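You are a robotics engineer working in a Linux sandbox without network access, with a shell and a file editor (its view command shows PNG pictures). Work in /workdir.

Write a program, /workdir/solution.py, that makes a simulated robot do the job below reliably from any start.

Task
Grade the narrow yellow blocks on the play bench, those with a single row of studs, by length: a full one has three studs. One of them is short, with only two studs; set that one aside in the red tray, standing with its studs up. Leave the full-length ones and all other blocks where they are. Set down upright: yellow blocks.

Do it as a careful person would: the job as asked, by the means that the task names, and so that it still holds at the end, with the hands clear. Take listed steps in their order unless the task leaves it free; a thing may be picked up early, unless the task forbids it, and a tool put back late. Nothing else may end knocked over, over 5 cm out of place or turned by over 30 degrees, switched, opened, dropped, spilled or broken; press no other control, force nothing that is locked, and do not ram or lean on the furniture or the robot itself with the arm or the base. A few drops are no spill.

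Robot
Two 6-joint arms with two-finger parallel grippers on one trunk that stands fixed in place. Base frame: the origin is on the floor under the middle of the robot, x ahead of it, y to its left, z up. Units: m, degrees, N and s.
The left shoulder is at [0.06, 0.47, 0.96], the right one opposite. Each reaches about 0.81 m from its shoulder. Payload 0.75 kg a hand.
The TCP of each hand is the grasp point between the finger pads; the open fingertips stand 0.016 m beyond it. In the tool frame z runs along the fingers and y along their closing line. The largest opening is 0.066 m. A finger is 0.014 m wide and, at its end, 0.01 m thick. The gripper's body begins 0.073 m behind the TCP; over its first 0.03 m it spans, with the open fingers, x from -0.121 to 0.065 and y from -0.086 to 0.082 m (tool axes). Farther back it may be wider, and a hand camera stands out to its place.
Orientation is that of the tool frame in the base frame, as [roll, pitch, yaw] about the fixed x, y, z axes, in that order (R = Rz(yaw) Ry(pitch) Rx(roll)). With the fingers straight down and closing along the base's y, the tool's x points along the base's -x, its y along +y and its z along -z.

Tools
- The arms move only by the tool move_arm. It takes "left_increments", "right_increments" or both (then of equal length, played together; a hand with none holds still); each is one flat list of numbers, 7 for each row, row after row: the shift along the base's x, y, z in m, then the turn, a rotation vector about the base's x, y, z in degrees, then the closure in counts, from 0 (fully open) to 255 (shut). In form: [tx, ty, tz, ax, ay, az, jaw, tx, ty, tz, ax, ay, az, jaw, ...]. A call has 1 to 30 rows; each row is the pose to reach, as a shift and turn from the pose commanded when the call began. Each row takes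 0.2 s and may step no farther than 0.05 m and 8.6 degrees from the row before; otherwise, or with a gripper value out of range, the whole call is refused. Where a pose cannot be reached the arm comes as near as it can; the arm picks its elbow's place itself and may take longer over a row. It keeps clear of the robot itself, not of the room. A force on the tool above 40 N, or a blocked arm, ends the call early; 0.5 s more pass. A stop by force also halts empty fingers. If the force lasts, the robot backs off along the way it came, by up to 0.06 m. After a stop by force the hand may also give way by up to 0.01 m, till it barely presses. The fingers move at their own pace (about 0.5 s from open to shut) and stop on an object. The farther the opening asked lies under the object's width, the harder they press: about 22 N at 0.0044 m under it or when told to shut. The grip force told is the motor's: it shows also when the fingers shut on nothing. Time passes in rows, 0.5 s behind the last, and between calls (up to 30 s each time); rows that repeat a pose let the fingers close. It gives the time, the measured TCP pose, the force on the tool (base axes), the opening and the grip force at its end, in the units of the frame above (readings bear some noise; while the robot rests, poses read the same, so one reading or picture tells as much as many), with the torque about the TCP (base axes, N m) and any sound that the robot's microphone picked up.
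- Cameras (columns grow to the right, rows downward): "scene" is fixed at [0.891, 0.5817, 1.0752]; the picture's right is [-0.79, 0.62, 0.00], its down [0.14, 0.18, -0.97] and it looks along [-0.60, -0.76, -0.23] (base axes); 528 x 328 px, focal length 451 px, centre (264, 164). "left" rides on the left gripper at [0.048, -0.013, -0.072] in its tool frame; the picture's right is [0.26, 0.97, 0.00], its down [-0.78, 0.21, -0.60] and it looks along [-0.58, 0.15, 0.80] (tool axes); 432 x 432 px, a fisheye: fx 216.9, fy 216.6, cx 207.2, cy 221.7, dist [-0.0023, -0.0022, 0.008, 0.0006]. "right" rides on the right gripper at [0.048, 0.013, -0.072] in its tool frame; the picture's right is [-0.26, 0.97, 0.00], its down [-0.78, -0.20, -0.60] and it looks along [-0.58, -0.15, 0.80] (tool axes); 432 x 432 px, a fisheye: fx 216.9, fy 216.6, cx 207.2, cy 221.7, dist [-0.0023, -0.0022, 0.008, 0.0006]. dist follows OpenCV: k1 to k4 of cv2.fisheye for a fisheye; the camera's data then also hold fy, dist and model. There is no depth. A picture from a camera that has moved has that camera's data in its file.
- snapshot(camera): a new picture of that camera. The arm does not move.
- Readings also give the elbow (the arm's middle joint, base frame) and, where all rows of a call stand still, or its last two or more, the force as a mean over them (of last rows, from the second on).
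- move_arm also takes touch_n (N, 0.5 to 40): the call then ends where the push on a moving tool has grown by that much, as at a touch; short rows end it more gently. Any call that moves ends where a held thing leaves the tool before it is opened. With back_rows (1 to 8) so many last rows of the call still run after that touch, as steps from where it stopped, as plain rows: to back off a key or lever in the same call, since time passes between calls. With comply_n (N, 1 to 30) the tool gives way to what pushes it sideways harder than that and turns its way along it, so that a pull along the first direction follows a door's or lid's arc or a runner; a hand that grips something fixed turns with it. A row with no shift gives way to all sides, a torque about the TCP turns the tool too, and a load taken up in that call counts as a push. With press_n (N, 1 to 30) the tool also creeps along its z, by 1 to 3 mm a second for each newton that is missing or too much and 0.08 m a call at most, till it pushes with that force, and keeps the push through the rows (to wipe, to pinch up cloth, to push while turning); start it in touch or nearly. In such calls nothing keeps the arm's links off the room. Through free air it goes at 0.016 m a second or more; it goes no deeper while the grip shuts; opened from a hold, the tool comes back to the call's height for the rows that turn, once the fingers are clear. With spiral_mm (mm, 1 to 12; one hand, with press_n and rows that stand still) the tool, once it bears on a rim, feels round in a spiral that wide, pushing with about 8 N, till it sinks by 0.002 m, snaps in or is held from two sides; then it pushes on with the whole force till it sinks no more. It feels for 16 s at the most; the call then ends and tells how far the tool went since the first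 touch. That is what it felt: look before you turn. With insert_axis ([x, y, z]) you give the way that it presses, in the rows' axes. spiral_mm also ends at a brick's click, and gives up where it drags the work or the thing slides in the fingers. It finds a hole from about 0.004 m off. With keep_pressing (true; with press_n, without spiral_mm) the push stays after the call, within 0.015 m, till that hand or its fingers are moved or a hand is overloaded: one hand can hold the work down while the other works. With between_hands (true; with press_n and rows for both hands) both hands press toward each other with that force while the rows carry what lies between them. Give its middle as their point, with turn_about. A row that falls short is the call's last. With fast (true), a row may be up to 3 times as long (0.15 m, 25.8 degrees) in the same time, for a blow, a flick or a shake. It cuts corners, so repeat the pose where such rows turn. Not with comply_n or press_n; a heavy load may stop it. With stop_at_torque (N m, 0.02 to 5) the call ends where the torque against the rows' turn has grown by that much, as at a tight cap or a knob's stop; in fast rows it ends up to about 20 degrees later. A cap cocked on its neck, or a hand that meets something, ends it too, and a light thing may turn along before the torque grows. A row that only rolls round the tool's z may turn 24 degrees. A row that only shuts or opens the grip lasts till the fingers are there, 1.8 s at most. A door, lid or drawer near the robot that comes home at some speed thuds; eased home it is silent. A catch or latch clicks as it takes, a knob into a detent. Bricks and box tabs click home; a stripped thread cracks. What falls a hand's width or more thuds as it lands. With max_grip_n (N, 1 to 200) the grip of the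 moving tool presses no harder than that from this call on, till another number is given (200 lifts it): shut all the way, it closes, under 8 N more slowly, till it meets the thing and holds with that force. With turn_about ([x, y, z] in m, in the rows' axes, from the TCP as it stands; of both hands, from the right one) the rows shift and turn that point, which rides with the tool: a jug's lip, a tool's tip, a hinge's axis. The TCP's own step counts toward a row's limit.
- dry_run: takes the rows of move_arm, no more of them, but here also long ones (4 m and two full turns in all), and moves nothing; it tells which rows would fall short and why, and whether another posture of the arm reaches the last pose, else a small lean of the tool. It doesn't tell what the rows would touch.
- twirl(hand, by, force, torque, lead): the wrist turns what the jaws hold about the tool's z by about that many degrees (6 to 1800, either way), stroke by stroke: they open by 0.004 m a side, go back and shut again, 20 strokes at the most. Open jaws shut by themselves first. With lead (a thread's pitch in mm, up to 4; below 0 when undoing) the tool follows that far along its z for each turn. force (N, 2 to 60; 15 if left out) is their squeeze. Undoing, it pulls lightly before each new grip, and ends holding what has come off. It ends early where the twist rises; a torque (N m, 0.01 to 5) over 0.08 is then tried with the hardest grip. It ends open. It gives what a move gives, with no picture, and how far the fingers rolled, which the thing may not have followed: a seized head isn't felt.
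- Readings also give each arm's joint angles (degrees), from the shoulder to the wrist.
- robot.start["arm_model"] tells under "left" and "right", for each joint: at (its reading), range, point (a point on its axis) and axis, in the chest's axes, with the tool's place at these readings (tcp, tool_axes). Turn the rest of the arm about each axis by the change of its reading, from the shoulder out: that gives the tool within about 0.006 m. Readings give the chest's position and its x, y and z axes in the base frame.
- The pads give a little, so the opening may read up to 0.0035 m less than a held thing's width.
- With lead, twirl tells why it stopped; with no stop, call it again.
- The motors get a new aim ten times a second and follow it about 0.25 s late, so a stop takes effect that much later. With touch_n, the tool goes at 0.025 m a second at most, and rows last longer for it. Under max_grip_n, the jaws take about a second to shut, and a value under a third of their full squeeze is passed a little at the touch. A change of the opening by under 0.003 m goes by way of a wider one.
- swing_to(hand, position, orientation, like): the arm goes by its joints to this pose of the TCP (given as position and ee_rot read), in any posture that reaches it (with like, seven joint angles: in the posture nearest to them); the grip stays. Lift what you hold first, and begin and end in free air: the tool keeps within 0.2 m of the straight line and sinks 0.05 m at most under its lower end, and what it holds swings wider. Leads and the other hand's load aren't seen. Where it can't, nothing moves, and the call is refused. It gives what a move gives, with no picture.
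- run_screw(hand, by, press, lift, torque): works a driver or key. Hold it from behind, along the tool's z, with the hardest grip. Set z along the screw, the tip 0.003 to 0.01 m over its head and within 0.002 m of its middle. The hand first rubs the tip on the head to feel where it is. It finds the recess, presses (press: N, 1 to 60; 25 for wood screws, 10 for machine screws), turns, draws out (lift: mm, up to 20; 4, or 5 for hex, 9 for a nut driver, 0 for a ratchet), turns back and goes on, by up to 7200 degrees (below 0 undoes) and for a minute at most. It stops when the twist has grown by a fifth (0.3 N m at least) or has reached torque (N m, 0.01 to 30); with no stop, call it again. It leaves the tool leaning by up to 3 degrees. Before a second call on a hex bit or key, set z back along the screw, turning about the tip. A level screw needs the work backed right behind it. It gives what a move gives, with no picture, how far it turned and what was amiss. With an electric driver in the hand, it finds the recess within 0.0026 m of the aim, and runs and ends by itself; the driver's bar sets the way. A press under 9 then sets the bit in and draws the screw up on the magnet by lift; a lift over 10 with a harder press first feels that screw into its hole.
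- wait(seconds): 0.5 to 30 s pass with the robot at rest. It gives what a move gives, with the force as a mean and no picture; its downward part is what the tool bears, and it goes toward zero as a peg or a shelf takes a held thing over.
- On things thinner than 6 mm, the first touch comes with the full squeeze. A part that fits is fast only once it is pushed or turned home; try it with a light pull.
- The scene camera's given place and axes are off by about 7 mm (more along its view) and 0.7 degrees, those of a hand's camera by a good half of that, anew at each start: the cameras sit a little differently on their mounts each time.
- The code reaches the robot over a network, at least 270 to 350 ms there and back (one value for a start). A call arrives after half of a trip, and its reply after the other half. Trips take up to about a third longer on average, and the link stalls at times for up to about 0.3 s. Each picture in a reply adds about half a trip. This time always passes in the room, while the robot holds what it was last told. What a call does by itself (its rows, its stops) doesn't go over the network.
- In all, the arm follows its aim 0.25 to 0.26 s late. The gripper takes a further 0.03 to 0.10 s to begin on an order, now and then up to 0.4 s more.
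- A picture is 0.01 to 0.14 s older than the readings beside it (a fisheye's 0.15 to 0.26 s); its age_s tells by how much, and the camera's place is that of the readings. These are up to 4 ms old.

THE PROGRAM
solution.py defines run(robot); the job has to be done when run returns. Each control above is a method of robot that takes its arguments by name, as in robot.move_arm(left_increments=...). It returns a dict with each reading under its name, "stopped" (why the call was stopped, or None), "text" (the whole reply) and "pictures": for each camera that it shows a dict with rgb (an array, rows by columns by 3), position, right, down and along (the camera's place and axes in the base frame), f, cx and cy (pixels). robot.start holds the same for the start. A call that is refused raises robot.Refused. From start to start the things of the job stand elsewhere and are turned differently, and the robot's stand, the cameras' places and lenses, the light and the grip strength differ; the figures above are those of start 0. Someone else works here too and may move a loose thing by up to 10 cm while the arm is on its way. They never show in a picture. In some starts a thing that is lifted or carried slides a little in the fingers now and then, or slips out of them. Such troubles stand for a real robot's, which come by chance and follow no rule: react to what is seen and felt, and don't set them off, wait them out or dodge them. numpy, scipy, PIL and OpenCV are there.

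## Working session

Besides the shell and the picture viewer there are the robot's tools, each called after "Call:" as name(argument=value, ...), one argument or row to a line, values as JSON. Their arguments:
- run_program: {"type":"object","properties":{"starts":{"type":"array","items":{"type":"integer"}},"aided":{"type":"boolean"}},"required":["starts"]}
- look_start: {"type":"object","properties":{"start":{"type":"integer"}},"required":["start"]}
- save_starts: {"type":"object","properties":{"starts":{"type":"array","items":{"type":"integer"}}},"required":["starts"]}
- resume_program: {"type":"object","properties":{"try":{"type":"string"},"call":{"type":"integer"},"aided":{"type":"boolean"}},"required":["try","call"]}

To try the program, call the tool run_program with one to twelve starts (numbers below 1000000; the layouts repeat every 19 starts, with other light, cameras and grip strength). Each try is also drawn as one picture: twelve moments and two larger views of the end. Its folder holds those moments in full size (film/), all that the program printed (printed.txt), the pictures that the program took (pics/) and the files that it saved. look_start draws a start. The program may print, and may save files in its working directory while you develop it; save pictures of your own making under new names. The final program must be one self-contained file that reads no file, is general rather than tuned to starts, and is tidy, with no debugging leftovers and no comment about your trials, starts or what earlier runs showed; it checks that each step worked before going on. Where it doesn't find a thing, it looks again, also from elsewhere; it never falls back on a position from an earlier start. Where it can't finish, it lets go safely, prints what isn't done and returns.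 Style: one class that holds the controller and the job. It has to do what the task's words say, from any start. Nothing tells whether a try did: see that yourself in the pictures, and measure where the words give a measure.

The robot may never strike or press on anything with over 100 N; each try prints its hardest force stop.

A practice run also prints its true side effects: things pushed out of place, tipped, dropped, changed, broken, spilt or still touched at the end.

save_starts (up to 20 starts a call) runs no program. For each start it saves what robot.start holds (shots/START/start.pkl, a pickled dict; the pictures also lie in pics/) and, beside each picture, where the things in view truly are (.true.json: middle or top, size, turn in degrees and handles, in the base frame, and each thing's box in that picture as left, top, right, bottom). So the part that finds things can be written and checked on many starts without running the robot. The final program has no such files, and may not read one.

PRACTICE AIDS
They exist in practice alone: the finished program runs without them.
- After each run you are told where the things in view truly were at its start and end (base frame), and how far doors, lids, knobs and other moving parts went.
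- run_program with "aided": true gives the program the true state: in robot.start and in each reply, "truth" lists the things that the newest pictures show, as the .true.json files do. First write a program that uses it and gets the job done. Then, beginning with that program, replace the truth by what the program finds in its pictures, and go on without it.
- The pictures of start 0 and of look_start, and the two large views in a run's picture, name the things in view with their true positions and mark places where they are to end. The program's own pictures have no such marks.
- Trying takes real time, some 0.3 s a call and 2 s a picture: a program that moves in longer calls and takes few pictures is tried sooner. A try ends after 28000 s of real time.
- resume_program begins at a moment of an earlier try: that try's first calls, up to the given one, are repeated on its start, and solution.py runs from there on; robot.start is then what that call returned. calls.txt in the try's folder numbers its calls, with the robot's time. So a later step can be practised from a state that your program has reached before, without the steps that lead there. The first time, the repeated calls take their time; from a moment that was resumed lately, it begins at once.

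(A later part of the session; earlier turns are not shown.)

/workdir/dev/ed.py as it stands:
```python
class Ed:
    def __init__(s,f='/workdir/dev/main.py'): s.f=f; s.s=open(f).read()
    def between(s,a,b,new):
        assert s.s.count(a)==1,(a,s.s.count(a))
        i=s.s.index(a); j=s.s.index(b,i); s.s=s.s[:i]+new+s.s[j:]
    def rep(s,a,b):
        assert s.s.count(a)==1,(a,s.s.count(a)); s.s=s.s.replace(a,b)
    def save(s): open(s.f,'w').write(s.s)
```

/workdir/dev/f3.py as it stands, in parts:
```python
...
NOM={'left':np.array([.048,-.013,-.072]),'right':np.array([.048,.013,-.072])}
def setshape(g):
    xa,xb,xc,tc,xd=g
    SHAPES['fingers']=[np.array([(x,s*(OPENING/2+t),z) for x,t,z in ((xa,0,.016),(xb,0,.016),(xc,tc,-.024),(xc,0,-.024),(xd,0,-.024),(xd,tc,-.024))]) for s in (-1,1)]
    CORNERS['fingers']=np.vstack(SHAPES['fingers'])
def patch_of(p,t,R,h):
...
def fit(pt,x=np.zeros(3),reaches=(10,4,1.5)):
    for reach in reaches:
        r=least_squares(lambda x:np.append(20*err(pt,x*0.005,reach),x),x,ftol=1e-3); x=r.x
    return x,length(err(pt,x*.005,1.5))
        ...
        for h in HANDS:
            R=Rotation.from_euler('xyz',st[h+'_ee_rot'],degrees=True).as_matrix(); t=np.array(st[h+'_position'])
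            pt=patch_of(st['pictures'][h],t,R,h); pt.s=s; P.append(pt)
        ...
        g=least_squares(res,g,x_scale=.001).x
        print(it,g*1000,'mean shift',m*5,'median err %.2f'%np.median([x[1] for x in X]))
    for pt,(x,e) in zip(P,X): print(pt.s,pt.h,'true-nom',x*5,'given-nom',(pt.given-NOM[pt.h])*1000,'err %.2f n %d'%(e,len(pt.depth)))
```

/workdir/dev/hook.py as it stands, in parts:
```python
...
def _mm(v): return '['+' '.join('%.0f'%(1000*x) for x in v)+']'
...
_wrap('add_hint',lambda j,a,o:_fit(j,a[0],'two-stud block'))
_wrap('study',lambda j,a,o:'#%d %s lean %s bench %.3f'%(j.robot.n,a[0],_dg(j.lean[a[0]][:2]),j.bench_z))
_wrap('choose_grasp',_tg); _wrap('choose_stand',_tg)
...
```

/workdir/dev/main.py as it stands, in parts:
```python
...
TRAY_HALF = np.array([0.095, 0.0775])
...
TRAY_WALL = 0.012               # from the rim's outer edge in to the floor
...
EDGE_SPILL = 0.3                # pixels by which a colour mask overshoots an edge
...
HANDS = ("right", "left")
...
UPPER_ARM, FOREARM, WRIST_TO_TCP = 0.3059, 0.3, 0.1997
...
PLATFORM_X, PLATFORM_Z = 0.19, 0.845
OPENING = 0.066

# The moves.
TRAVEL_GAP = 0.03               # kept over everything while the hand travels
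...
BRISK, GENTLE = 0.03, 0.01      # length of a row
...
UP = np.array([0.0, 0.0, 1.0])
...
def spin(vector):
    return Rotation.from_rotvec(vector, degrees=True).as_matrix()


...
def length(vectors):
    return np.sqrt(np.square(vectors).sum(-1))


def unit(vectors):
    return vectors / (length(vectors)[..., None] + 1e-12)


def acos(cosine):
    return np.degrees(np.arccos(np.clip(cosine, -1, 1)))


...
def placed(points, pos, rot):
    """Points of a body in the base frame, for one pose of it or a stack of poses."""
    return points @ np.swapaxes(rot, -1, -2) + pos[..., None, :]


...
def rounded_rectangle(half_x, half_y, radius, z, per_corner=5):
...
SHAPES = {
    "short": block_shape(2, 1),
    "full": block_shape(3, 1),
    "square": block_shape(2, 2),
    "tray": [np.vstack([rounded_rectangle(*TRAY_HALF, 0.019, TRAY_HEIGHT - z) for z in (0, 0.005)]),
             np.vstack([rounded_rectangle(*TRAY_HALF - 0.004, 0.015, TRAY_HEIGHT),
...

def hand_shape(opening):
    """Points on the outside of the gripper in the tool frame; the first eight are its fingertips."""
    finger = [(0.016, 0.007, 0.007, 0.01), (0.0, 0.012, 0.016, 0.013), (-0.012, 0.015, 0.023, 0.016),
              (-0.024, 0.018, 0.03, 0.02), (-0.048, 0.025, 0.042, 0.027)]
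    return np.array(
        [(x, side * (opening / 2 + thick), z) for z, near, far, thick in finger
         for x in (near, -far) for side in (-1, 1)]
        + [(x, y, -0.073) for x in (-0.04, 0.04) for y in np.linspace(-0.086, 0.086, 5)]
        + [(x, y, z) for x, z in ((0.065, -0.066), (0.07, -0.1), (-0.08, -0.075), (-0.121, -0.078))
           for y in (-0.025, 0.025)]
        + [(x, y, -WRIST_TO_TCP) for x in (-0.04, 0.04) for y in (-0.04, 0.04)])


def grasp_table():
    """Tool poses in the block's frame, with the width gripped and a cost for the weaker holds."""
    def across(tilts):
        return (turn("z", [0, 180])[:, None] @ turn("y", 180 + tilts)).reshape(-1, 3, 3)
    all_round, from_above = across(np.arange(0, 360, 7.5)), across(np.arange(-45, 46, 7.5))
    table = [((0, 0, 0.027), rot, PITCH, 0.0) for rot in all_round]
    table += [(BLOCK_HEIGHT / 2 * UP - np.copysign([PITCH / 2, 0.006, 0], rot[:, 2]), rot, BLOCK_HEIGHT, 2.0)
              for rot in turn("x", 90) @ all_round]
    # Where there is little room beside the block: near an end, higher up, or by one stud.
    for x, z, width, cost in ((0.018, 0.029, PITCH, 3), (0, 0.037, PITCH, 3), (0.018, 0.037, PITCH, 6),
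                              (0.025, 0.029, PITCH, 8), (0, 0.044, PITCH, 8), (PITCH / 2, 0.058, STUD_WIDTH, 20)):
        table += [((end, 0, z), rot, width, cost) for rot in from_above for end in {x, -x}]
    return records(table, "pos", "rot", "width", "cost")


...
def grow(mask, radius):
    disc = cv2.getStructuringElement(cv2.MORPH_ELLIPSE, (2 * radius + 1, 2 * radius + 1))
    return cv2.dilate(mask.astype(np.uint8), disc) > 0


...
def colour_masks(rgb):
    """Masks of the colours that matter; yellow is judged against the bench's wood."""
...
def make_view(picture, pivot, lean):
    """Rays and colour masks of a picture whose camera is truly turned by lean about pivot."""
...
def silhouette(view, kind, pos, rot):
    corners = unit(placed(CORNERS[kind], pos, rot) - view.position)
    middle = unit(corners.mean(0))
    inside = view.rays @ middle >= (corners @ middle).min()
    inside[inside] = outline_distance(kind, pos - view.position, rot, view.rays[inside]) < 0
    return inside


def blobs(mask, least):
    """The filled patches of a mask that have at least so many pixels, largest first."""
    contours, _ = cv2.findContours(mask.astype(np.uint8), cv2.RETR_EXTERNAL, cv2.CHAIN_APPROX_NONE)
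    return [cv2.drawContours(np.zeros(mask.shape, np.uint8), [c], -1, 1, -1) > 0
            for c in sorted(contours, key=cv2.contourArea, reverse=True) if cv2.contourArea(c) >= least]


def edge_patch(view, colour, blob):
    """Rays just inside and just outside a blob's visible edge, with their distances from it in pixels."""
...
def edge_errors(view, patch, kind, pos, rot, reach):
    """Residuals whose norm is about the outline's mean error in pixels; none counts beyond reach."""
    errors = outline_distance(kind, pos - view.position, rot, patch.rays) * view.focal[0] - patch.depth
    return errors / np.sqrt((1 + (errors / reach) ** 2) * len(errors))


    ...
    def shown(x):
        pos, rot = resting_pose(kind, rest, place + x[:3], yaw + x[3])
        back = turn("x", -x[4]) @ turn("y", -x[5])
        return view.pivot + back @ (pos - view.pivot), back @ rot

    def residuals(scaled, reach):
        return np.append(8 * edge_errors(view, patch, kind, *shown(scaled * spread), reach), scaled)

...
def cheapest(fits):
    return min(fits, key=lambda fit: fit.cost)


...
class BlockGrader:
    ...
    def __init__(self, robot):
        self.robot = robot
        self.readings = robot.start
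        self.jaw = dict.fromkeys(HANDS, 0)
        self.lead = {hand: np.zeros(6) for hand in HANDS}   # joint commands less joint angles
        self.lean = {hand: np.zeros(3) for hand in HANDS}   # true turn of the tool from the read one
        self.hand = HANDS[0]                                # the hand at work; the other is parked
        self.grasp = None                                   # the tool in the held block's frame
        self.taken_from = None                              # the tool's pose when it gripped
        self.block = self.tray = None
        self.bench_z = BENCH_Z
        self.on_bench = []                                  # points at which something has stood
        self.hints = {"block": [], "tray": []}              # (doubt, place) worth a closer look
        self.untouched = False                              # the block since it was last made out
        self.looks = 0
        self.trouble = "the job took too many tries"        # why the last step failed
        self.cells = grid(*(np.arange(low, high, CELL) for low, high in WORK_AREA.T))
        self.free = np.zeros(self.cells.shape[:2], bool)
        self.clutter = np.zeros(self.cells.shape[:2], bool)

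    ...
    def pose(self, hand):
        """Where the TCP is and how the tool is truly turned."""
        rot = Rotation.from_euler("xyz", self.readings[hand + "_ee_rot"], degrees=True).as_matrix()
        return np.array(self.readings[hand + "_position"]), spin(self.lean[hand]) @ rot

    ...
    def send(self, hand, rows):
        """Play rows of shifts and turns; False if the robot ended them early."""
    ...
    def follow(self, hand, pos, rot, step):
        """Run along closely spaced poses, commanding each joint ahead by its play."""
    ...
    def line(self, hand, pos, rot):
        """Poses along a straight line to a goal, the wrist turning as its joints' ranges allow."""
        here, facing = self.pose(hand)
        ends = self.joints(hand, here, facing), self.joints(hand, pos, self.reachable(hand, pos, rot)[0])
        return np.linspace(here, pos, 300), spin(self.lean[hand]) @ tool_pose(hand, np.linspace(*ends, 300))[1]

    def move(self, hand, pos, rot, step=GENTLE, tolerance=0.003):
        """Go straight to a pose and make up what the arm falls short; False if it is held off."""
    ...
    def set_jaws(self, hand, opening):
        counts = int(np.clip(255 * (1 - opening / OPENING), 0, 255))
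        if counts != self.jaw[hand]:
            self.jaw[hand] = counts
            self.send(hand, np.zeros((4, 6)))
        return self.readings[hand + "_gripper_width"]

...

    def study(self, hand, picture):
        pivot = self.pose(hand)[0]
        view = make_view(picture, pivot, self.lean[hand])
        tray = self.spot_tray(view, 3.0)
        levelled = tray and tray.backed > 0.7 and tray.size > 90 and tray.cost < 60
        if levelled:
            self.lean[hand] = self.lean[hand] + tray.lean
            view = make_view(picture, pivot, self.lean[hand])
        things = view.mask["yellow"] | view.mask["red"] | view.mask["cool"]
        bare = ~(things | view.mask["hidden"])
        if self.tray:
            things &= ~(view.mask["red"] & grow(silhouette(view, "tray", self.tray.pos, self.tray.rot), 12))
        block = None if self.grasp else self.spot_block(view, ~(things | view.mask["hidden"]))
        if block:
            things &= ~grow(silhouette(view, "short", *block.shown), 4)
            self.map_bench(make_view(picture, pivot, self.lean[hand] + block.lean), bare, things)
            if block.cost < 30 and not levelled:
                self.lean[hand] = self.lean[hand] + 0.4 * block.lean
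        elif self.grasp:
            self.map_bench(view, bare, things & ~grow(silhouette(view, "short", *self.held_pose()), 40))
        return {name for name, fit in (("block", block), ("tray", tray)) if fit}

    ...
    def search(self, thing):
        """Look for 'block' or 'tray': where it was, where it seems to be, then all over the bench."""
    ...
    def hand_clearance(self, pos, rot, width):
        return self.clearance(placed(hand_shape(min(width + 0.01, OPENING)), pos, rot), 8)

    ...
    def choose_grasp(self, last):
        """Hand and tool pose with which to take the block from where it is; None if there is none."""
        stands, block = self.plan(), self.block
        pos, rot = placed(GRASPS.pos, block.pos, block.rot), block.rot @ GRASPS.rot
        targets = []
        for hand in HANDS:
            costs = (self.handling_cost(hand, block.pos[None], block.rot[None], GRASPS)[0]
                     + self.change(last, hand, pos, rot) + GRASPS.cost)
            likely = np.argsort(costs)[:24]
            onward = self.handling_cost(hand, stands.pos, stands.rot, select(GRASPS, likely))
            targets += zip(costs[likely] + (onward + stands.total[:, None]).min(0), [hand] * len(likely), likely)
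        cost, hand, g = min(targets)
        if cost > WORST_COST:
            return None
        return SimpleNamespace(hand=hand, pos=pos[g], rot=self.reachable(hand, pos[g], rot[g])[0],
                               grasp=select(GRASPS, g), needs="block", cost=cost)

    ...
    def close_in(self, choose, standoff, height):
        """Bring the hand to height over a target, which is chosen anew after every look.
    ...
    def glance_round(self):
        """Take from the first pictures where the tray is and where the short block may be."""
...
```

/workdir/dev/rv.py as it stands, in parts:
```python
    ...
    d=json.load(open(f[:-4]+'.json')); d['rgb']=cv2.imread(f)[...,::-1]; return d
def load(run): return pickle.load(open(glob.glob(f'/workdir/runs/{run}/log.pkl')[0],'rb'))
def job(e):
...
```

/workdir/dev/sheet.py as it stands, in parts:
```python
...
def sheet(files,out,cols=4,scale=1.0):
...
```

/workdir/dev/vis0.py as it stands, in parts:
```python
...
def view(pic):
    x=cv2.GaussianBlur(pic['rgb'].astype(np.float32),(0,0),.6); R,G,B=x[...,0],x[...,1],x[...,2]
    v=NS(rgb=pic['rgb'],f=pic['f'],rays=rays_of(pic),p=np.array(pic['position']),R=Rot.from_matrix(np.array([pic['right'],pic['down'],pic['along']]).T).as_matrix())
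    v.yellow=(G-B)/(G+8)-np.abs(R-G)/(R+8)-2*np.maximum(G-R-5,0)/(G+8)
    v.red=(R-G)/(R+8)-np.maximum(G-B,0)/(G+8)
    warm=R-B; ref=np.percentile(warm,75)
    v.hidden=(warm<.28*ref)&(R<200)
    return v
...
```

```bash
cd /workdir; export OMP_NUM_THREADS=1; cat > dev/f4.py <<'E'
import pickle,numpy as np,cv2,sys,glob
sys.path.insert(0,'dev')
from f3 import *
setshape(np.array([7.7,-1.3,16.5,16.8,-9.1])/1000)
for run in sorted(glob.glob('runs/00[89]_*')):
    if run.endswith('009_start9'): continue
    L=pickle.load(open(run+'/log.pkl','rb'))
    est={h:[] for h in HANDS}
    for n,h,p,st,tr in L:
        rd=st['readings']; R=Rotation.from_euler('xyz',rd[h+'_ee_rot'],degrees=True).as_matrix(); t=np.array(rd[h+'_position'])
        if rd[h+'_gripper_width']>0.0655:
            pt=patch_of(p,t,R,h); x,e=fit(pt); est[h].append(np.append(x*5+NOM[h]*1000-pt.given*1000,e))
    for h in HANDS:
        if len(est[h])>1:
            a=np.array(est[h]); print(run[5:],h,'n',len(a),'true-given',np.median(a,0)[:3],'max dev',np.abs(a-np.median(a,0)).max(0)[:3],'err max %.2f'%a[:,3].max())
    seen=set()
    for n,h,p,st,tr in L:
        g=st['grasp']
        if g is None or (h,id(g) and tuple(g.rot.ravel())) in seen: continue
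        seen.add((h,tuple(g.rot.ravel())))
        rd=st['readings']; R=Rotation.from_euler('xyz',rd[h+'_ee_rot'],degrees=True).as_matrix(); t=np.array(rd[h+'_position'])
        m=np.median(np.array(est[h]),0)[:3]/1000
        v=make_view(p,t,np.zeros(3)); v.position=v.position+R@m
        rot=R@g.rot.T; pos=t-rot@g.pos
        pieces=blobs(v.mask['yellow']&grow(silhouette(v,'short',pos,rot),15),50)
        pa=edge_patch(v,'yellow',np.any(pieces,axis=0))
        if not pa: continue
        x=np.zeros(6)
        for reach in (10,3):
            x=least_squares(lambda x:np.append(8*edge_errors(v,pa,'short',pos+rot@x[:3]*.008,rot@spin(x[3:]*4),reach),x),x).x
        print('     held',h,'block offset in its frame',x[:3]*8,'rot',x[3:]*4,'err %.2f'%length(edge_errors(v,pa,'short',pos+rot@x[:3]*.008,rot@spin(x[3:]*4),3)),' mount in block frame',m*1000@g.rot.T)
E
python dev/f4.py
```

```text
008_start0 right n 15 true-given [-0.4  1.9 -0.4] max dev [14.5  5.6 30.3] err max 0.99
008_start0 left n 4 true-given [-3.  -0.7  5. ] max dev [0.6 0.3 1.9] err max 0.91
     held right block offset in its frame [ 2.5 -1.   0.7] rot [-0.9 -1.9  0.2] err 1.60  mount in block frame [0.2 1.9 0.5]
     held left block offset in its frame [-2.9 -1.3  0.2] rot [-1.  -1.  -0.7] err 0.84  mount in block frame [-5.4  0.7 -2.2]
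008_start1 right n 2 true-given [2.2 4.6 0.8] max dev [0.4 0.3 0.2] err max 0.37
008_start1 left n 5 true-given [-3.3  4.2  2.5] max dev [0.6 2.1 3.2] err max 0.92
     held left block offset in its frame [-3.  -0.7 -0.7] rot [-1.5  0.  -1.9] err 1.74  mount in block frame [-4.  -4.2 -1.1]
008_start10 right n 9 true-given [-3.8 -1.5  9.9] max dev [2.1 2.8 3.1] err max 0.89
008_start10 left n 9 true-given [ 1.5 -0.1  4.3] max dev [0.7 0.8 1.8] err max 0.89
     held right block offset in its frame [ 10.   -0.6 -10.3] rot [-0.3  0.6 -2. ] err 1.27  mount in block frame [ 7.3 -1.5 -7.7]
     held right block offset in its frame [ 7.3 -1.6 -9.9] rot [ 0.5  1.7 -2.9] err 0.48  mount in block frame [ 6.2 -1.5 -8.6]
     held left block offset in its frame [ 5.  -2.4  2.6] rot [-1.   1.6  0.7] err 0.36  mount in block frame [ 2.6  0.1 -3.7]
008_start12 right n 2 true-given [-3.8  0.8 -0.8] max dev [0.  0.1 0. ] err max 0.54
008_start12 left n 5 true-given [-0.1  3.9  2.6] max dev [0.6 0.4 1.1] err max 0.73
     held left block offset in its frame [ 1.4  0.9 -1.5] rot [-0.2 -2.6  0.9] err 0.97  mount in block frame [-1.2  3.9 -2.3]
008_start13 right n 5 true-given [ 3.5  0.5 -4.4] max dev [0.6 1.4 2.5] err max 0.80
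008_start13 left n 6 true-given [0.1 3.3 4. ] max dev [0.9 0.7 1.3] err max 0.69
     held right block offset in its frame [4.6 0.5 5. ] rot [0.1 0.3 0.3] err 1.62  mount in block frame [ 4.6 -0.5  3.4]
     held left block offset in its frame [-3.2 -1.4 -1.3] rot [-0.1  0.   0. ] err 0.99  mount in block frame [-0.5 -3.3 -4. ]
008_start2 right n 4 true-given [1.6 3.4 2. ] max dev [0.6 0.8 1.2] err max 0.67
008_start2 left n 2 true-given [-5.   1.6  2. ] max dev [0.  0.1 0.9] err max 0.63
     held right block offset in its frame [ 2.8  0.2 -3.6] rot [ 1.5 -4.8  0.5] err 0.94  mount in block frame [-1.   3.4 -2.4]
008_start3 right n 5 true-given [-0.  -1.6  0.7] max dev [0.7 1.4 1.7] err max 1.01
008_start3 left n 7 true-given [ 5.4 -1.5 -2.6] max dev [3.3 3.1 7.1] err max 1.09
     held right block offset in its frame [ 4.2 -1.8 -4.5] rot [-0.4 -2.8 -0.4] err 0.42  mount in block frame [ 0.2 -1.6 -0.6]
     held left block offset in its frame [ 7.8 -4.9 -0.1] rot [-1.7 -5.2  4.1] err 1.56  mount in block frame [6.  1.5 0.4]
008_start4 right n 3 true-given [-1.8 -2.   2.5] max dev [0.4 0.5 0.2] err max 0.63
008_start4 left n 4 true-given [ 1.  -2.3  1.9] max dev [0.5 0.5 1.5] err max 0.87
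     held left block offset in its frame [ 1.6  1.7 -9.6] rot [ 0.3 -1.5  0.8] err 0.49  mount in block frame [-0.5 -2.3 -2.1]
008_start5 right n 5 true-given [-0.6 -3.2  3.3] max dev [0.3 1.3 1. ] err max 0.49
008_start5 left n 7 true-given [-3.7  1.6  7.2] max dev [0.6 0.6 3.5] err max 1.10
     held right block offset in its frame [ 2.2  0.8 -8.7] rot [-0.  -1.2  0.2] err 0.52  mount in block frame [ 0.2 -3.2 -3.4]
     held left block offset in its frame [ -9.   -1.7 -21. ] rot [-1.1 -2.5 -0.3] err 0.56  mount in block frame [-7.4 -1.6 -3.5]
008_start6 right n 6 true-given [-0.6  0.2 -2.6] max dev [0.7 0.3 0.4] err max 0.59
008_start6 left n 4 true-given [ 8.4 -2.4 -4.1] max dev [0.4 0.4 1.1] err max 0.89
     held right block offset in its frame [ 3.2 -1.7 -0.1] rot [-1.   0.7  0.4] err 0.53  mount in block frame [0.6 0.2 2.6]
     held left block offset in its frame [-8.7  0.7  0.1] rot [-5.8  5.4 -0.4] err 0.78  mount in block frame [-9.2 -2.4  1.8]
008_start7 right n 6 true-given [ 6.1 -0.3 -1.6] max dev [0.4 1.  0.7] err max 0.48
008_start7 left n 5 true-given [-1.3 -3.5  1.8] max dev [0.7 0.5 1.5] err max 0.86
     held right block offset in its frame [6.2 0.5 1. ] rot [ -0.5 -11.5  -0.3] err 1.55  mount in block frame [5.9 0.3 2.4]
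     held left block offset in its frame [-2.1 -1.2 -4.8] rot [ 1.   4.9 -0.5] err 0.64  mount in block frame [-1.5  3.5 -1.6]
008_start8 right n 4 true-given [ 3.1  1.5 -5.4] max dev [0.7 0.4 0.9] err max 0.93
008_start8 left n 4 true-given [-0.1  3.1  4.4] max dev [0.8 0.4 1.3] err max 0.62
     held right block offset in its frame [-3.8 -1.  -1.5] rot [ 0.2 -0.9  0.4] err 0.54  mount in block frame [-4.4  1.5  4.4]
009_start10 right n 5 true-given [-3.8 -1.5 10.5] max dev [1.6 1.  0.7] err max 0.68
009_start10 left n 2 true-given [1.3 0.1 4.2] max dev [0.3 0.2 0.5] err max 0.44
     held right block offset in its frame [ 7.2 -0.9 -8.6] rot [ 0.2  2.1 -2.6] err 0.93  mount in block frame [ 6.4 -1.5 -9.2]
009_start11 right n 7 true-given [-7.2 -1.3  9.6] max dev [16.7  4.1 51.8] err max 1.18
009_start11 left n 2 true-given [-1.9  0.7  3.7] max dev [0.  0.1 0.3] err max 0.51
     held right block offset in its frame [10.6 -1.4 -0.9] rot [-0.2  1.8 -1.1] err 0.28  mount in block frame [11.6 -1.3 -3.2]
009_start14 right n 4 true-given [ 0.1 -1.4  2.9] max dev [0.7 0.9 0.6] err max 0.77
009_start14 left n 2 true-given [-2.2  5.5  6.4] max dev [0.3 0.2 0.9] err max 0.36
     held right block offset in its frame [ 0.6 -1.1 -7.7] rot [ 0.   5.3 -0.6] err 0.98  mount in block frame [ 1.4 -1.4 -2.6]
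009_start15 right n 7 true-given [-4.9 -4.   2.6] max dev [0.4 1.2 1.3] err max 0.59
     held right block offset in its frame [-7.9  1.3 -3.4] rot [1.  0.3 0.3] err 1.45  mount in block frame [-4.9  4.  -2.6]
009_start16 right n 4 true-given [-1.4  5.  -6.1] max dev [3.5 4.5 7.7] err max 1.03
009_start16 left n 2 true-given [ 3.5  2.4 -4.5] max dev [0.  0.1 0.9] err max 0.47
     held right block offset in its frame [-2.9  4.   1.3] rot [4.  7.8 1.9] err 1.28  mount in block frame [-1.8  5.   6. ]
009_start17 right n 5 true-given [1.7 1.7 2.1] max dev [0.9 1.2 1.6] err max 0.84
009_start17 left n 4 true-given [-2.   4.  -0.4] max dev [1.  0.7 3.6] err max 0.96
     held right block offset in its frame [  2.2   0.6 -16. ] rot [-0.  -5.1 -0.6] err 0.88  mount in block frame [-1.1  1.7 -2.5]
     held left block offset in its frame [-2.1 -2.2  3.8] rot [-0.6  1.   0.5] err 1.19  mount in block frame [-1.8 -4.   0.9]
009_start18 right n 8 true-given [ 8.  -1.6 -9. ] max dev [2.  1.3 1.3] err max 0.96
     held right block offset in its frame [6.6 2.  5.4] rot [ 1.   1.3 -1.2] err 1.34  mount in block frame [6.7 1.6 9.9]
009_start21 right n 4 true-given [-4.1 -3.  -2.2] max dev [0.4 1.2 0.5] err max 0.47
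009_start21 left n 2 true-given [  5.8  -9.6 -25.9] max dev [0.2 0.2 0.9] err max 1.00
     held right block offset in its frame [ 2.3 -0.8 -2.3] rot [-0.2  7.  -0.6] err 1.69  mount in block frame [ 3.4 -3.   3.2]
009_start40 right n 4 true-given [-4.5 -2.8  6.9] max dev [0.7 0.7 0.1] err max 0.51
009_start40 left n 2 true-given [-2.1  1.4  2.1] max dev [0.  0.1 0.5] err max 0.50
     held right block offset in its frame [ 6.3 -0.8 -6.5] rot [ 0.2  0.6 -0.8] err 1.54  mount in block frame [ 6.1 -2.8 -5.5]
```

```bash
cd /workdir; export OMP_NUM_THREADS=1; python - <<'E'
import pickle,numpy as np,cv2
L=pickle.load(open('runs/009_start9/log.pkl','rb'))
t=[p['rgb'] for n,h,p,st,tr in L if n in (216,223,235,237)]
print([n for n,*_ in L if n>210][:10])
for n,h,p,st,tr in L:
    if n in (223,235,237,241): print(n,[(x['name'],x.get('centre') or x.get('top'),x.get('yaw'),x.get('tilt')) for x in tr if x['name'] in('tray red','two-stud block')])
cv2.imwrite('dev/sheet.png',cv2.resize(np.hstack(t),None,fx=1.1,fy=1.1)[...,::-1])
E
```

```text
[212, 216, 219, 223, 235, 237, 239, 241, 243, 245]
223 [('two-stud block', [0.342, -0.056, 0.789], 160.0, 0), ('tray red', [0.333, 0.072, 0.764], -112.0, None), ('two-stud block', [0.697, -0.264, 0.789], -90.0, 0)]
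235 [('two-stud block', [0.307, 0.08, 0.946], 144.0, 1), ('tray red', [0.327, 0.165, 0.965], -61.0, None)]
237 [('two-stud block', [0.331, 0.07, 0.914], -62.0, 15), ('tray red', [0.264, 0.003, 0.942], 58.0, None), ('two-stud block', [0.593, -0.395, 0.776], -92.0, 90)]
241 [('two-stud block', [0.224, 0.019, 0.913], -74.0, 17), ('tray red', [0.155, -0.024, 0.943], 13.0, None), ('two-stud block', [0.593, -0.395, 0.776], -92.0, 90)]
```

View /workdir/dev/sheet.png

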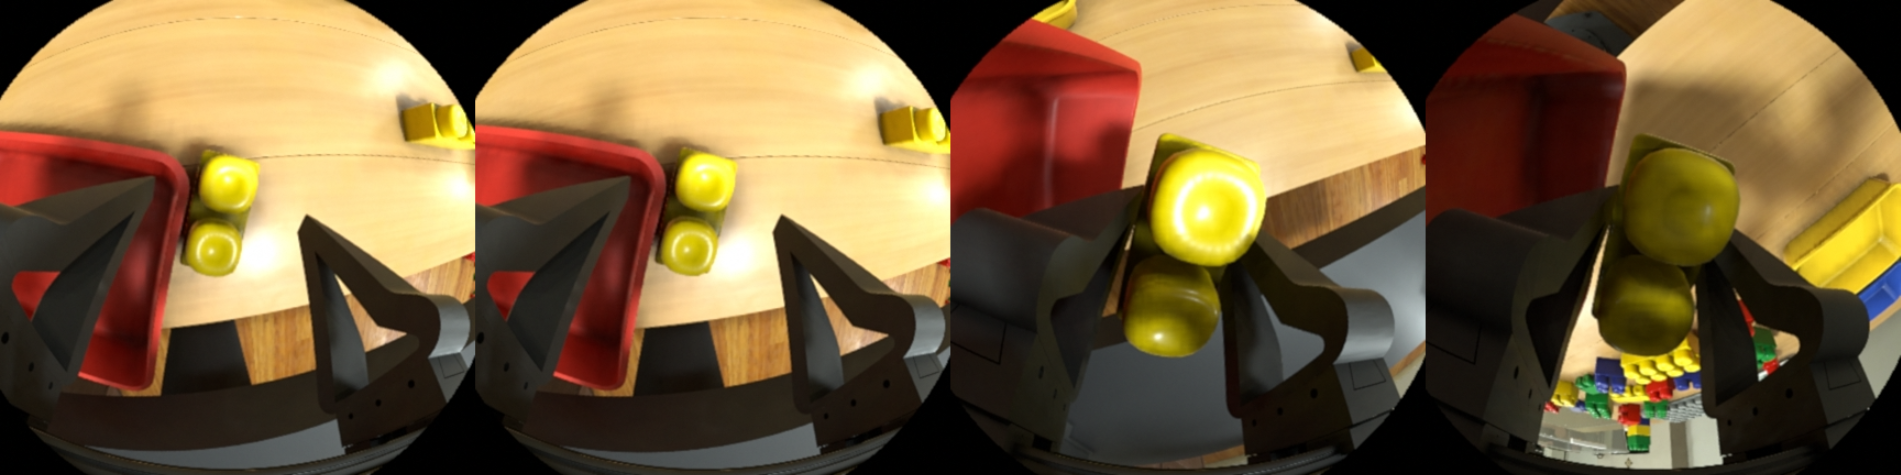

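```bash
cd /workdir; export OMP_NUM_THREADS=1; cp dev/main.py dev/main_v3.py; cat > dev/e1.py <<'E'
import sys; sys.path.insert(0,'/workdir/dev')
from ed import Ed
e=Ed()
e.rep('''                        rounded_rectangle(*TRAY_HALF - TRAY_WALL, 0.012, 0.0)])],
}''','''                        rounded_rectangle(*TRAY_HALF - TRAY_WALL, 0.012, 0.0)])],
    "fingertips": [np.array([(x, side * (OPENING / 2 + thick), z) for x, thick, z in (
        (0.0077, 0, 0.016), (0.0165, 0, -0.024), (0.0165, 0.017, -0.024),
        (-0.0013, 0, 0.016), (-0.009, 0, -0.024), (-0.009, 0.017, -0.024))]) for side in (-1, 1)],
}''')
e.between('def make_view(','    rows, columns','''def make_view(picture, pivot, lean, shift):
    """Rays and colour masks of a picture whose camera is truly shifted, and turned by lean about pivot."""
''')
e.rep('''        picture=picture, focal=focal, centre=centre, rays=rays @ axes.T, axes=axes, pivot=pivot,
        position=pivot + spin(lean) @ (picture["position"] - pivot), mask=colour_masks(picture["rgb"]))''',
'''        picture=picture, focal=focal, centre=centre, rays=rays @ axes.T, axes=axes, pivot=pivot,
        position=pivot + spin(lean) @ (picture["position"] - pivot) + shift, mask=colour_masks(picture["rgb"]))''')
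e.between('def edge_patch(','def edge_errors','''def edge_rays(view, blob, usable):
    """Rays just inside and just outside a blob's edge, with their distances from it in pixels."""
    inside, outside = (cv2.distanceTransform(mask.astype(np.uint8), cv2.DIST_L2, 5) for mask in (blob, ~blob))
    depth = np.where(blob, 0.35 - inside, outside - 0.35) + EDGE_SPILL
    chosen = np.flatnonzero((np.abs(np.abs(depth) - 1.6) < 0.5) & usable)
    if len(chosen) < 30:
        return None
    chosen = np.random.default_rng(0).permutation(chosen)[:500]
    return SimpleNamespace(rays=view.rays.reshape(-1, 3)[chosen], depth=depth.ravel()[chosen])


def edge_patch(view, colour, blob):
    """A blob with the visible part of its edge; None if too little of that shows."""
    blocked = view.mask["hidden"] | view.mask[colour] | view.mask["yellow"]
    unknown = blocked | view.mask["orange"] if colour == "yellow" else blocked
    known = ~grow(unknown & ~blob, 1)
    edge = edge_rays(view, blob, ~grow(~known, 4))
    return edge and SimpleNamespace(**vars(edge), size=np.sqrt(blob.sum()), blob=blob, known=known, open=~blocked)


''')
e.rep('''def fit_outline(view''','''def robust_fit(errors, count, reaches):
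    """Least squares over parameters that are scaled to their expected spread, narrowing the reach."""
    scaled = np.zeros(count)
    for reach in reaches:
        result = least_squares(lambda x: np.append(errors(x, reach), x), scaled, ftol=1e-3, max_nfev=20)
        scaled = result.x
    return scaled, 2 * result.cost


def fit_mount(view, tool):
    """How far a hand's camera sits from its given place, in tool axes, judged by the open fingertips."""
    tips = unit(placed(hand_shape(OPENING)[:4] * [0, 1, 1] * [1, .77, 1], view.pivot, tool) - view.position)
    near = (view.rays @ tips.T).max(-1) > np.cos(0.16)
    edge = edge_rays(view, view.mask["hidden"] & ~view.mask["cool"], near & ~grow(view.mask["cool"], 3))
    if not edge:
        return None

    def errors(scaled, reach):
        return 20 * edge_errors(view, edge, "fingertips", view.pivot - tool @ scaled * 0.005, tool, reach)
    scaled, cost = robust_fit(errors, 3, (10, 4, 1.5))
    return SimpleNamespace(shift=scaled * 0.005, cost=cost, n=len(edge.depth), edge=edge)


def fit_outline(view''')
e.between('    def residuals(scaled, reach):','    drawn = silhouette','''    scaled, cost = robust_fit(lambda scaled, reach: 8 * edge_errors(
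        view, patch, kind, *shown(scaled * spread), reach), 6, reaches)
    x = scaled * spread
''')
e.rep('cost=2 * result.cost, size','cost=cost, size')
e.save()
E
python dev/e1.py; cat > dev/f5.py <<'E'
import pickle,numpy as np,cv2,sys,glob
sys.path.insert(0,'dev')
from main import *
np.set_printoptions(precision=1,suppress=True,linewidth=200)
rows=[]
for run in sorted(glob.glob('runs/00[89]_*')):
    L=pickle.load(open(run+'/log.pkl','rb'))[:25]
    est={h:[] for h in HANDS}
    for n,h,p,st,tr in L:
        rd=st['readings']; R=Rotation.from_euler('xyz',rd[h+'_ee_rot'],degrees=True).as_matrix(); t=np.array(rd[h+'_position'])
        if rd[h+'_gripper_width']>0.0655:
            f=fit_mount(make_view(p,t,np.zeros(3),np.zeros(3)),R)
            if f: est[h].append([*f.shift*1000,f.cost,f.n,n])
    for h in HANDS:
        a=np.array(est[h])
        if len(a)>2:
            b=a[np.argsort(a[:,3])[:3],:3]; m=np.median(b,0)
            rows+=[(r[3],r[4],*(r[:3]-m)) for r in a]
            print(run[5:],h,'best',b[0],'costs',a[:,3].round().astype(int)[:12],'dev',length(a[:,:3]-m)[:12])
rows=np.array(rows)
for lo,hi in ((0,60),(60,100),(100,150),(150,200),(200,250),(250,300),(300,350),(350,1000)):
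    r=rows[(rows[:,0]>=lo)&(rows[:,0]<hi)]
    if len(r): print(lo,hi,len(r),'mean',r[:,2:].mean(0),'max',np.abs(r[:,2:]).max(0),'n min',r[:,1].min())
E
python dev/f5.py
```

```text
008_start0 right best [-0.7  2.2 -0. ] costs [226 102 279 298 152 168 117] dev [2.2 0.7 2.8 2.5 0.6 1.2 1. ]
008_start0 left best [-3.1 -0.6  4.5] costs [103 208 339 303] dev [1.9 1.3 1.8 0.2]
008_start1 left best [-3.4  3.9  1.5] costs [ 52 357 322  88 147] dev [ 0.5 34.1  5.3  0.2  1.4]
008_start10 right best [-3.8 -1.5 10.4] costs [102  63 184 210 101 137 148 321 330] dev [0.8 0.1 1.5 1.4 0.8 1.8 1.8 1.4 4.7]
008_start10 left best [1.4 0.2 5.1] costs [ 73  42 310  42] dev [0.5 0.5 1.2 1.2]
008_start12 left best [0.4 3.7 2.3] costs [ 79 207  88  85  92] dev [1.4 1.5 0.  0.7 0.7]
008_start13 right best [ 3.6  1.1 -3.8] costs [223 169 187 268 107] dev [0.7 0.5 3.5 3.6 0.2]
008_start13 left best [0.2 3.6 3.4] costs [ 31 107 211 167 124 164] dev [0.3 1.1 2.4 0.9 0.4 1.1]
008_start2 right best [1.5 3.9 2.5] costs [ 91  86 194 184] dev [1.1 0.  1.5 1.4]
008_start3 right best [ 0.6 -1.  -0.3] costs [241 285 268 417 201] dev [0.9 0.7 0.6 2.  2. ]
008_start3 left best [ 5.9 -1.7 -6.7] costs [ 91 183 346 418 492 444 148] dev [ 1.5  0.4  3.8  3.9 11.8  7.3  0. ]
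008_start4 right best [-2.  -2.1  3. ] costs [155  99 104] dev [0.5 0.1 0.6]
008_start4 left best [ 0.9 -2.4  2.4] costs [ 39 320 121 301] dev [0.  1.5 0.7 0.3]
008_start5 right best [-0.6 -3.1  4.2] costs [73 47 49 96 52] dev [1.3 0.3 0.8 1.4 0.3]
008_start5 left best [-4.4  1.4  6.4] costs [180 201 258 469 415 468 153] dev [1.8 1.5 1.3 1.6 1.5 1.7 0.6]
008_start6 right best [-1.3  0.5 -1.9] costs [ 79 108 106 103  97 145] dev [0.7 0.5 0.5 0.3 0.  0.5]
008_start6 left best [ 8.4 -2.5 -4.2] costs [ 60 136 314 151] dev [0.2 0.4 1.3 1.7]
008_start7 right best [ 6.2 -0.5 -1. ] costs [97 83 43 32 40 74] dev [0.8 0.9 0.1 0.5 0.3 1.3]
008_start7 left best [-1.4 -3.8  0.9] costs [109 160 292 193 330] dev [0.1 0.3 1.8 2.2 3.3]
008_start8 right best [ 3.3  1.  -5. ] costs [ 98 194 369 351] dev [1.  0.5 1.4 0.8]
008_start8 left best [-0.6  3.4  5.4] costs [121 164 117 176] dev [1.5 0.  0.8 0.6]
009_start10 right best [-3.9 -1.3 10.4] costs [102  94 187 123 154] dev [0.6 0.  1.2 2.3 0.9]
009_start11 right best [-7.2 -1.3 10. ] costs [ 66 146 206 138 157 571 431] dev [ 0.2  0.4  0.1  0.1  0.3 55.1  1. ]
009_start14 right best [ 0.7 -1.6  3.4] costs [142 100 263 264] dev [0.8 0.8 0.7 0.6]
009_start15 right best [-5.1 -3.6  2.8] costs [141 120 130 150  67 105 116] dev [0.2 1.6 0.3 1.  0.6 0.4 1.3]
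009_start16 right best [-5.   0.8  1.6] costs [ 96 107 418 434] dev [ 1.   0.4 16.5 17. ]
009_start17 right best [2.1 1.7 2.7] costs [121 151 273 293 112] dev [0.5 0.8 1.  2.6 0.1]
009_start17 left best [-2.1  4.  -1.5] costs [ 61 366 412 147] dev [ 0.5  2.8 10.3  0.7]
009_start18 right best [ 7.4 -2.2 -8.8] costs [ 93  99 199 122 116 387 342  78] dev [1.3 0.5 1.  1.2 0.9 3.1 2.9 0.8]
009_start21 right best [-4.4 -3.7 -1.1] costs [92 89 71 79] dev [1.7 1.8 0.  0.5]
009_start40 right best [-4.4 -3.6  7.3] costs [ 57  72 118 104] dev [0.6 0.5 0.7 0.5]
009_start9 right best [1.2 0.4 2.7] costs [144 146 123 266 604 178  57 121 190 268 237  66] dev [1.2 2.6 0.8 0.1 8.2 1.1 0.2 0.8 0.7 0.3 1.2 0.2]
0 60 13 mean [-0.  -0.2  0. ] max [0.4 1.2 0.5] n min 271.0
60 100 38 mean [-0.   0.1 -0.1] max [1.4 1.5 1.5] n min 263.0
100 150 46 mean [-0.1 -0.1  0.1] max [2.  1.3 1.9] n min 255.0
150 200 26 mean [-0.2 -0.3  0.5] max [1.  1.7 3. ] n min 256.0
200 250 13 mean [-0.2 -0.   0.3] max [1.1 1.1 2.1] n min 257.0
250 300 14 mean [-0.4 -0.3  0.9] max [1.8 2.1 2.9] n min 276.0
300 350 12 mean [-0.1  0.1  1.2] max [2.3 2.9 4.8] n min 238.0
350 1000 23 mean [ 1.6  0.3 -3.7] max [16.9 12.4 52.3] n min 219.0
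```

```bash
cd /workdir; diff dev/main_v3.py dev/main.py | head -130; grep -n 'make_view' dev/*.py | cut -c1-150
```

```text
147a148,150
>     "fingertips": [np.array([(x, side * (OPENING / 2 + thick), z) for x, thick, z in (
>         (0.0077, 0, 0.016), (0.0165, 0, -0.024), (0.0165, 0.017, -0.024),
>         (-0.0013, 0, 0.016), (-0.009, 0, -0.024), (-0.009, 0.017, -0.024))]) for side in (-1, 1)],
282,283c285,286
< def make_view(picture, pivot, lean):
<     """Rays and colour masks of a picture whose camera is truly turned by lean about pivot."""
---
> def make_view(picture, pivot, lean, shift):
>     """Rays and colour masks of a picture whose camera is truly shifted, and turned by lean about pivot."""
294c297
<         position=pivot + spin(lean) @ (picture["position"] - pivot), mask=colour_masks(picture["rgb"]))
---
>         position=pivot + spin(lean) @ (picture["position"] - pivot) + shift, mask=colour_masks(picture["rgb"]))
338,342c341,342
< def edge_patch(view, colour, blob):
<     """Rays just inside and just outside a blob's visible edge, with their distances from it in pixels."""
<     blocked = view.mask["hidden"] | view.mask[colour] | view.mask["yellow"]
<     unknown = blocked | view.mask["orange"] if colour == "yellow" else blocked
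<     known = ~grow(unknown & ~blob, 1)
---
> def edge_rays(view, blob, usable):
>     """Rays just inside and just outside a blob's edge, with their distances from it in pixels."""
345c345
<     chosen = np.flatnonzero((np.abs(np.abs(depth) - 1.6) < 0.5) & ~grow(~known, 4))
---
>     chosen = np.flatnonzero((np.abs(np.abs(depth) - 1.6) < 0.5) & usable)
349,350c349,358
<     return SimpleNamespace(rays=view.rays.reshape(-1, 3)[chosen], depth=depth.ravel()[chosen],
<                            size=np.sqrt(blob.sum()), blob=blob, known=known, open=~blocked)
---
>     return SimpleNamespace(rays=view.rays.reshape(-1, 3)[chosen], depth=depth.ravel()[chosen])
> 
> 
> def edge_patch(view, colour, blob):
>     """A blob with the visible part of its edge; None if too little of that shows."""
>     blocked = view.mask["hidden"] | view.mask[colour] | view.mask["yellow"]
>     unknown = blocked | view.mask["orange"] if colour == "yellow" else blocked
>     known = ~grow(unknown & ~blob, 1)
>     edge = edge_rays(view, blob, ~grow(~known, 4))
>     return edge and SimpleNamespace(**vars(edge), size=np.sqrt(blob.sum()), blob=blob, known=known, open=~blocked)
358a367,389
> def robust_fit(errors, count, reaches):
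>     """Least squares over parameters that are scaled to their expected spread, narrowing the reach."""
>     scaled = np.zeros(count)
>     for reach in reaches:
>         result = least_squares(lambda x: np.append(errors(x, reach), x), scaled, ftol=1e-3, max_nfev=20)
>         scaled = result.x
>     return scaled, 2 * result.cost
> 
> 
> def fit_mount(view, tool):
>     """How far a hand's camera sits from its given place, in tool axes, judged by the open fingertips."""
>     tips = unit(placed(hand_shape(OPENING)[:4] * [0, 1, 1] * [1, .77, 1], view.pivot, tool) - view.position)
>     near = (view.rays @ tips.T).max(-1) > np.cos(0.16)
>     edge = edge_rays(view, view.mask["hidden"] & ~view.mask["cool"], near & ~grow(view.mask["cool"], 3))
>     if not edge:
>         return None
> 
>     def errors(scaled, reach):
>         return 20 * edge_errors(view, edge, "fingertips", view.pivot - tool @ scaled * 0.005, tool, reach)
>     scaled, cost = robust_fit(errors, 3, (10, 4, 1.5))
>     return SimpleNamespace(shift=scaled * 0.005, cost=cost, n=len(edge.depth), edge=edge)
> 
> 
370,376c401,402
<     def residuals(scaled, reach):
<         return np.append(8 * edge_errors(view, patch, kind, *shown(scaled * spread), reach), scaled)
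< 
<     scaled = np.zeros(6)
<     for reach in reaches:
<         result = least_squares(residuals, scaled, args=(reach,), ftol=1e-3, max_nfev=20)
<         scaled = result.x
---
>     scaled, cost = robust_fit(lambda scaled, reach: 8 * edge_errors(
>         view, patch, kind, *shown(scaled * spread), reach), 6, reaches)
382c408
<         lean=np.append(x[4:], 0), cost=2 * result.cost, size=np.sqrt(drawn.sum()), blob=patch.blob,
---
>         lean=np.append(x[4:], 0), cost=cost, size=np.sqrt(drawn.sum()), blob=patch.blob,
dev/e1.py:10:e.between('def make_view(','    rows, columns','''def make_view(picture, pivot, lean, shift):
dev/edit1.py:10:between('def make_view(','def sample(','''def colour_maps(rgb):
dev/edit1.py:31:def make_view(picture, pivot, lean):
dev/edit1.py:140:        view = make_view(picture, self.pose(hand)[0], self.lean[hand])
dev/edit1.py:144:            view = make_view(picture, view.pivot, self.lean[hand])
dev/edit2.py:34:        view = make_view(picture, pivot, self.lean[hand])
dev/edit2.py:39:            view = make_view(picture, pivot, self.lean[hand])
dev/edit2.py:47:            self.map_bench(make_view(picture, pivot, self.lean[hand] + block.lean), bare, things)
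dev/edit4.py:3:e.between('''    mask = {"yellow": mend(''','''def make_view(''','''    yellow = mend(trim((yellow > wood_yellow + 0.16) & ~hidden, 1),
dev/f3.py:12:    v=make_view(p,t,np.zeros(3))
dev/f4.py:23:        v=make_view(p,t,np.zeros(3)); v.position=v.position+R@m
dev/f5.py:12:            f=fit_mount(make_view(p,t,np.zeros(3),np.zeros(3)),R)
dev/main.py:285:def make_view(picture, pivot, lean, shift):
dev/main.py:629:        view = make_view(picture, pivot, self.lean[hand])
dev/main.py:634:            view = make_view(picture, pivot, self.lean[hand])
dev/main.py:642:            self.map_bench(make_view(picture, pivot, self.lean[hand] + block.lean), bare, things)
dev/main.py:1017:        view = make_view(pictures["scene"], np.array(pictures["scene"]["position"]), np.zeros(3))
dev/main_v1.py:249:def make_view(picture, pivot, lean):
dev/main_v1.py:533:        view = make_view(picture, self.pose(hand)[0], self.lean[hand])
dev/main_v1.py:537:            view = make_view(picture, view.pivot, self.lean[hand])
dev/main_v1.py:888:        view = make_view(pictures["scene"], np.array(pictures["scene"]["position"]), np.zeros(3))
dev/main_v2.py:276:def make_view(picture, pivot, lean):
dev/main_v2.py:597:        view = make_view(picture, pivot, self.lean[hand])
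dev/main_v2.py:602:            view = make_view(picture, pivot, self.lean[hand])
dev/main_v2.py:610:            self.map_bench(make_view(picture, pivot, self.lean[hand] + block.lean), bare, things)
dev/main_v2.py:984:        view = make_view(pictures["scene"], np.array(pictures["scene"]["position"]), np.zeros(3))
dev/main_v3.py:282:def make_view(picture, pivot, lean):
dev/main_v3.py:603:        view = make_view(picture, pivot, self.lean[hand])
dev/main_v3.py:608:            view = make_view(picture, pivot, self.lean[hand])
dev/main_v3.py:616:            self.map_bench(make_view(picture, pivot, self.lean[hand] + block.lean), bare, things)
dev/main_v3.py:991:        view = make_view(pictures["scene"], np.array(pictures["scene"]["position"]), np.zeros(3))
dev/p1_vision.py:107:def make_view(picture, pivot=None, lean=np.zeros(3)):
dev/rv.py:22:    im=e[2]['rgb'][...,::-1].copy(); v=make_view(e[2],j.pose(e[1])[0],j.lean[e[1]])
dev/t1.py:7:    t0=time.time(); v=make_view(pic,tcp); ls=.7 if h=='scene' else 4
dev/t2.py:6:    v=make_view(pic,tcp)
```

```bash
cd /workdir; export OMP_NUM_THREADS=1; cat > dev/e2.py <<'E'
import sys; sys.path.insert(0,'/workdir/dev')
from ed import Ed
e=Ed()
e.between('def make_view(','    rows, columns','''def make_view(picture, pivot, lean):
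    """Rays and colour masks of a picture whose camera is truly turned by lean about pivot."""
''')
e.rep('''(picture["position"] - pivot) + shift, mask''','''(picture["position"] - pivot), mask''')
e.rep('''    tips = unit(placed(hand_shape(OPENING)[:4] * [0, 1, 1] * [1, .77, 1], view.pivot, tool) - view.position)
''','''    tips = unit(placed(np.array([part[0] for part in SHAPES["fingertips"]]), view.pivot, tool) - view.position)
''')
e.rep('''cost=cost, n=len(edge.depth), edge=edge)''','''cost=cost)''')
e.rep('''        self.hand = HANDS[0]  ''','''        self.mount = {hand: SimpleNamespace(shift=np.zeros(3), cost=320) for hand in HANDS}
        self.hand = HANDS[0]  ''')
e.rep('''    def study(self, hand, picture):
        pivot = self.pose(hand)[0]
''','''    def calibrated(self, hand, picture):
        """The picture with its camera's place put right by the best view so far of the open fingertips."""
        pivot, tool = self.pose(hand)
        tool = spin(-self.lean[hand]) @ tool
        if self.readings[hand + "_gripper_width"] > OPENING - 0.001:
            fit = fit_mount(make_view(picture, pivot, np.zeros(3)), tool)
            self.mount[hand] = cheapest([self.mount[hand], fit or self.mount[hand]])
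        return {**picture, "position": picture["position"] + tool @ self.mount[hand].shift}

    def study(self, hand, picture):
        picture, pivot = self.calibrated(hand, picture), self.pose(hand)[0]
''')
e.between('def hand_shape(','def grasp_table','''def hand_shape(opening):
    """Points on the outside of the gripper in the tool frame; the first TIP_POINTS are its fingertips."""
    profile = np.array([(-0.048, 0.025, -0.042, 0.027), (-0.024, 0.018, -0.03, 0.02), (-0.012, 0.015, -0.023, 0.016),
                        (0.0, 0.012, -0.016, 0.013), (0.016, 0.007, -0.007, 0.01)]).T
    levels = [[np.interp(z, profile[0], column) for column in profile] for z in np.linspace(0.016, -0.048, 13)]
    return np.array(
        [(x, side * (opening / 2 + thick), z) for z, front, back, thick in levels
         for x in (front, (front + back) / 2, back) for side in (-1, 1)]
        + [(x, y, -0.073) for x in (-0.04, 0.04) for y in np.linspace(-0.086, 0.086, 5)]
        + [(x, y, z) for x, z in ((0.065, -0.066), (0.07, -0.1), (-0.08, -0.075), (-0.121, -0.078))
           for y in (-0.025, 0.025)]
        + [(x, y, -WRIST_TO_TCP) for x in (-0.04, 0.04) for y in (-0.04, 0.04)])


''')
e.rep('OPENING = 0.066\n','OPENING = 0.066\nTIP_POINTS = 24\n')
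e.rep('pos, rot), 8)','pos, rot), TIP_POINTS)')
e.save()
E
python dev/e2.py
cat > dev/touch_hook.py <<'E'

def _before(j):
    def work():
        j.glance_round()
        if not (j.tray or j.search("tray")): return False
        for rep in range(2):
            j.search("block")
            if rep: j.hand=j.hand
            t=j.close_in(j.choose_grasp,0.1,0.055)
            if not t: continue
            h=t.hand; z=j.block.place[2]
            tip=placed(np.array([(x,y,.016) for x in(-.007,.007) for y in (-.033,.033)]),np.zeros(3),t.rot)[:,2].min()
            j.move(h,t.pos,t.rot); sh=0; zs=[]
            for _ in range(15):
                pos,rot=j.pose(h); goal=pos-0.003*UP
                j.follow(h,*j.line(h,goal,rot),GENTLE); zs.append(j.pose(h)[0][2])
                sh=max(sh+j.pose(h)[0][2]-goal[2]-0.001,0)
                if sh>0.004: break
            j.send(h,np.array([[0,0,sh,0,0,0]]))
            print('TOUCH',h,'seen z %.1f'%(z*1000),'tips at contact %.1f'%((zs[-1]+tip)*1000),'diff %.1f'%((zs[-1]+tip-z)*1000),'tilt %.0f'%acos(-t.rot[2,2]),'mount',_mm(j.mount[h].shift),'cost %.0f'%j.mount[h].cost,_mm(zs[-5:]))
            break
        return False
    j.work=work
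E
sed -i "s/'#%d %s lean %s bench %.3f'%(j.robot.n,a\[0\],_dg(j.lean\[a\[0\]\]\[:2\]),j.bench_z)/'#%d %s lean %s bench %.3f mount %s %.0f'%(j.robot.n,a[0],_dg(j.lean[a[0]][:2]),j.bench_z,_mm(j.mount[a[0]].shift),j.mount[a[0]].cost)/" dev/hook.py; grep -n "mount" dev/hook.py | cut -c1-80
cat dev/main.py dev/hook.py dev/touch_hook.py > solution.py; python -c "import solution"
```

```text
44:_wrap('study',lambda j,a,o:'#%d %s lean %s bench %.3f mount %s %.0f'%(j.robot
```

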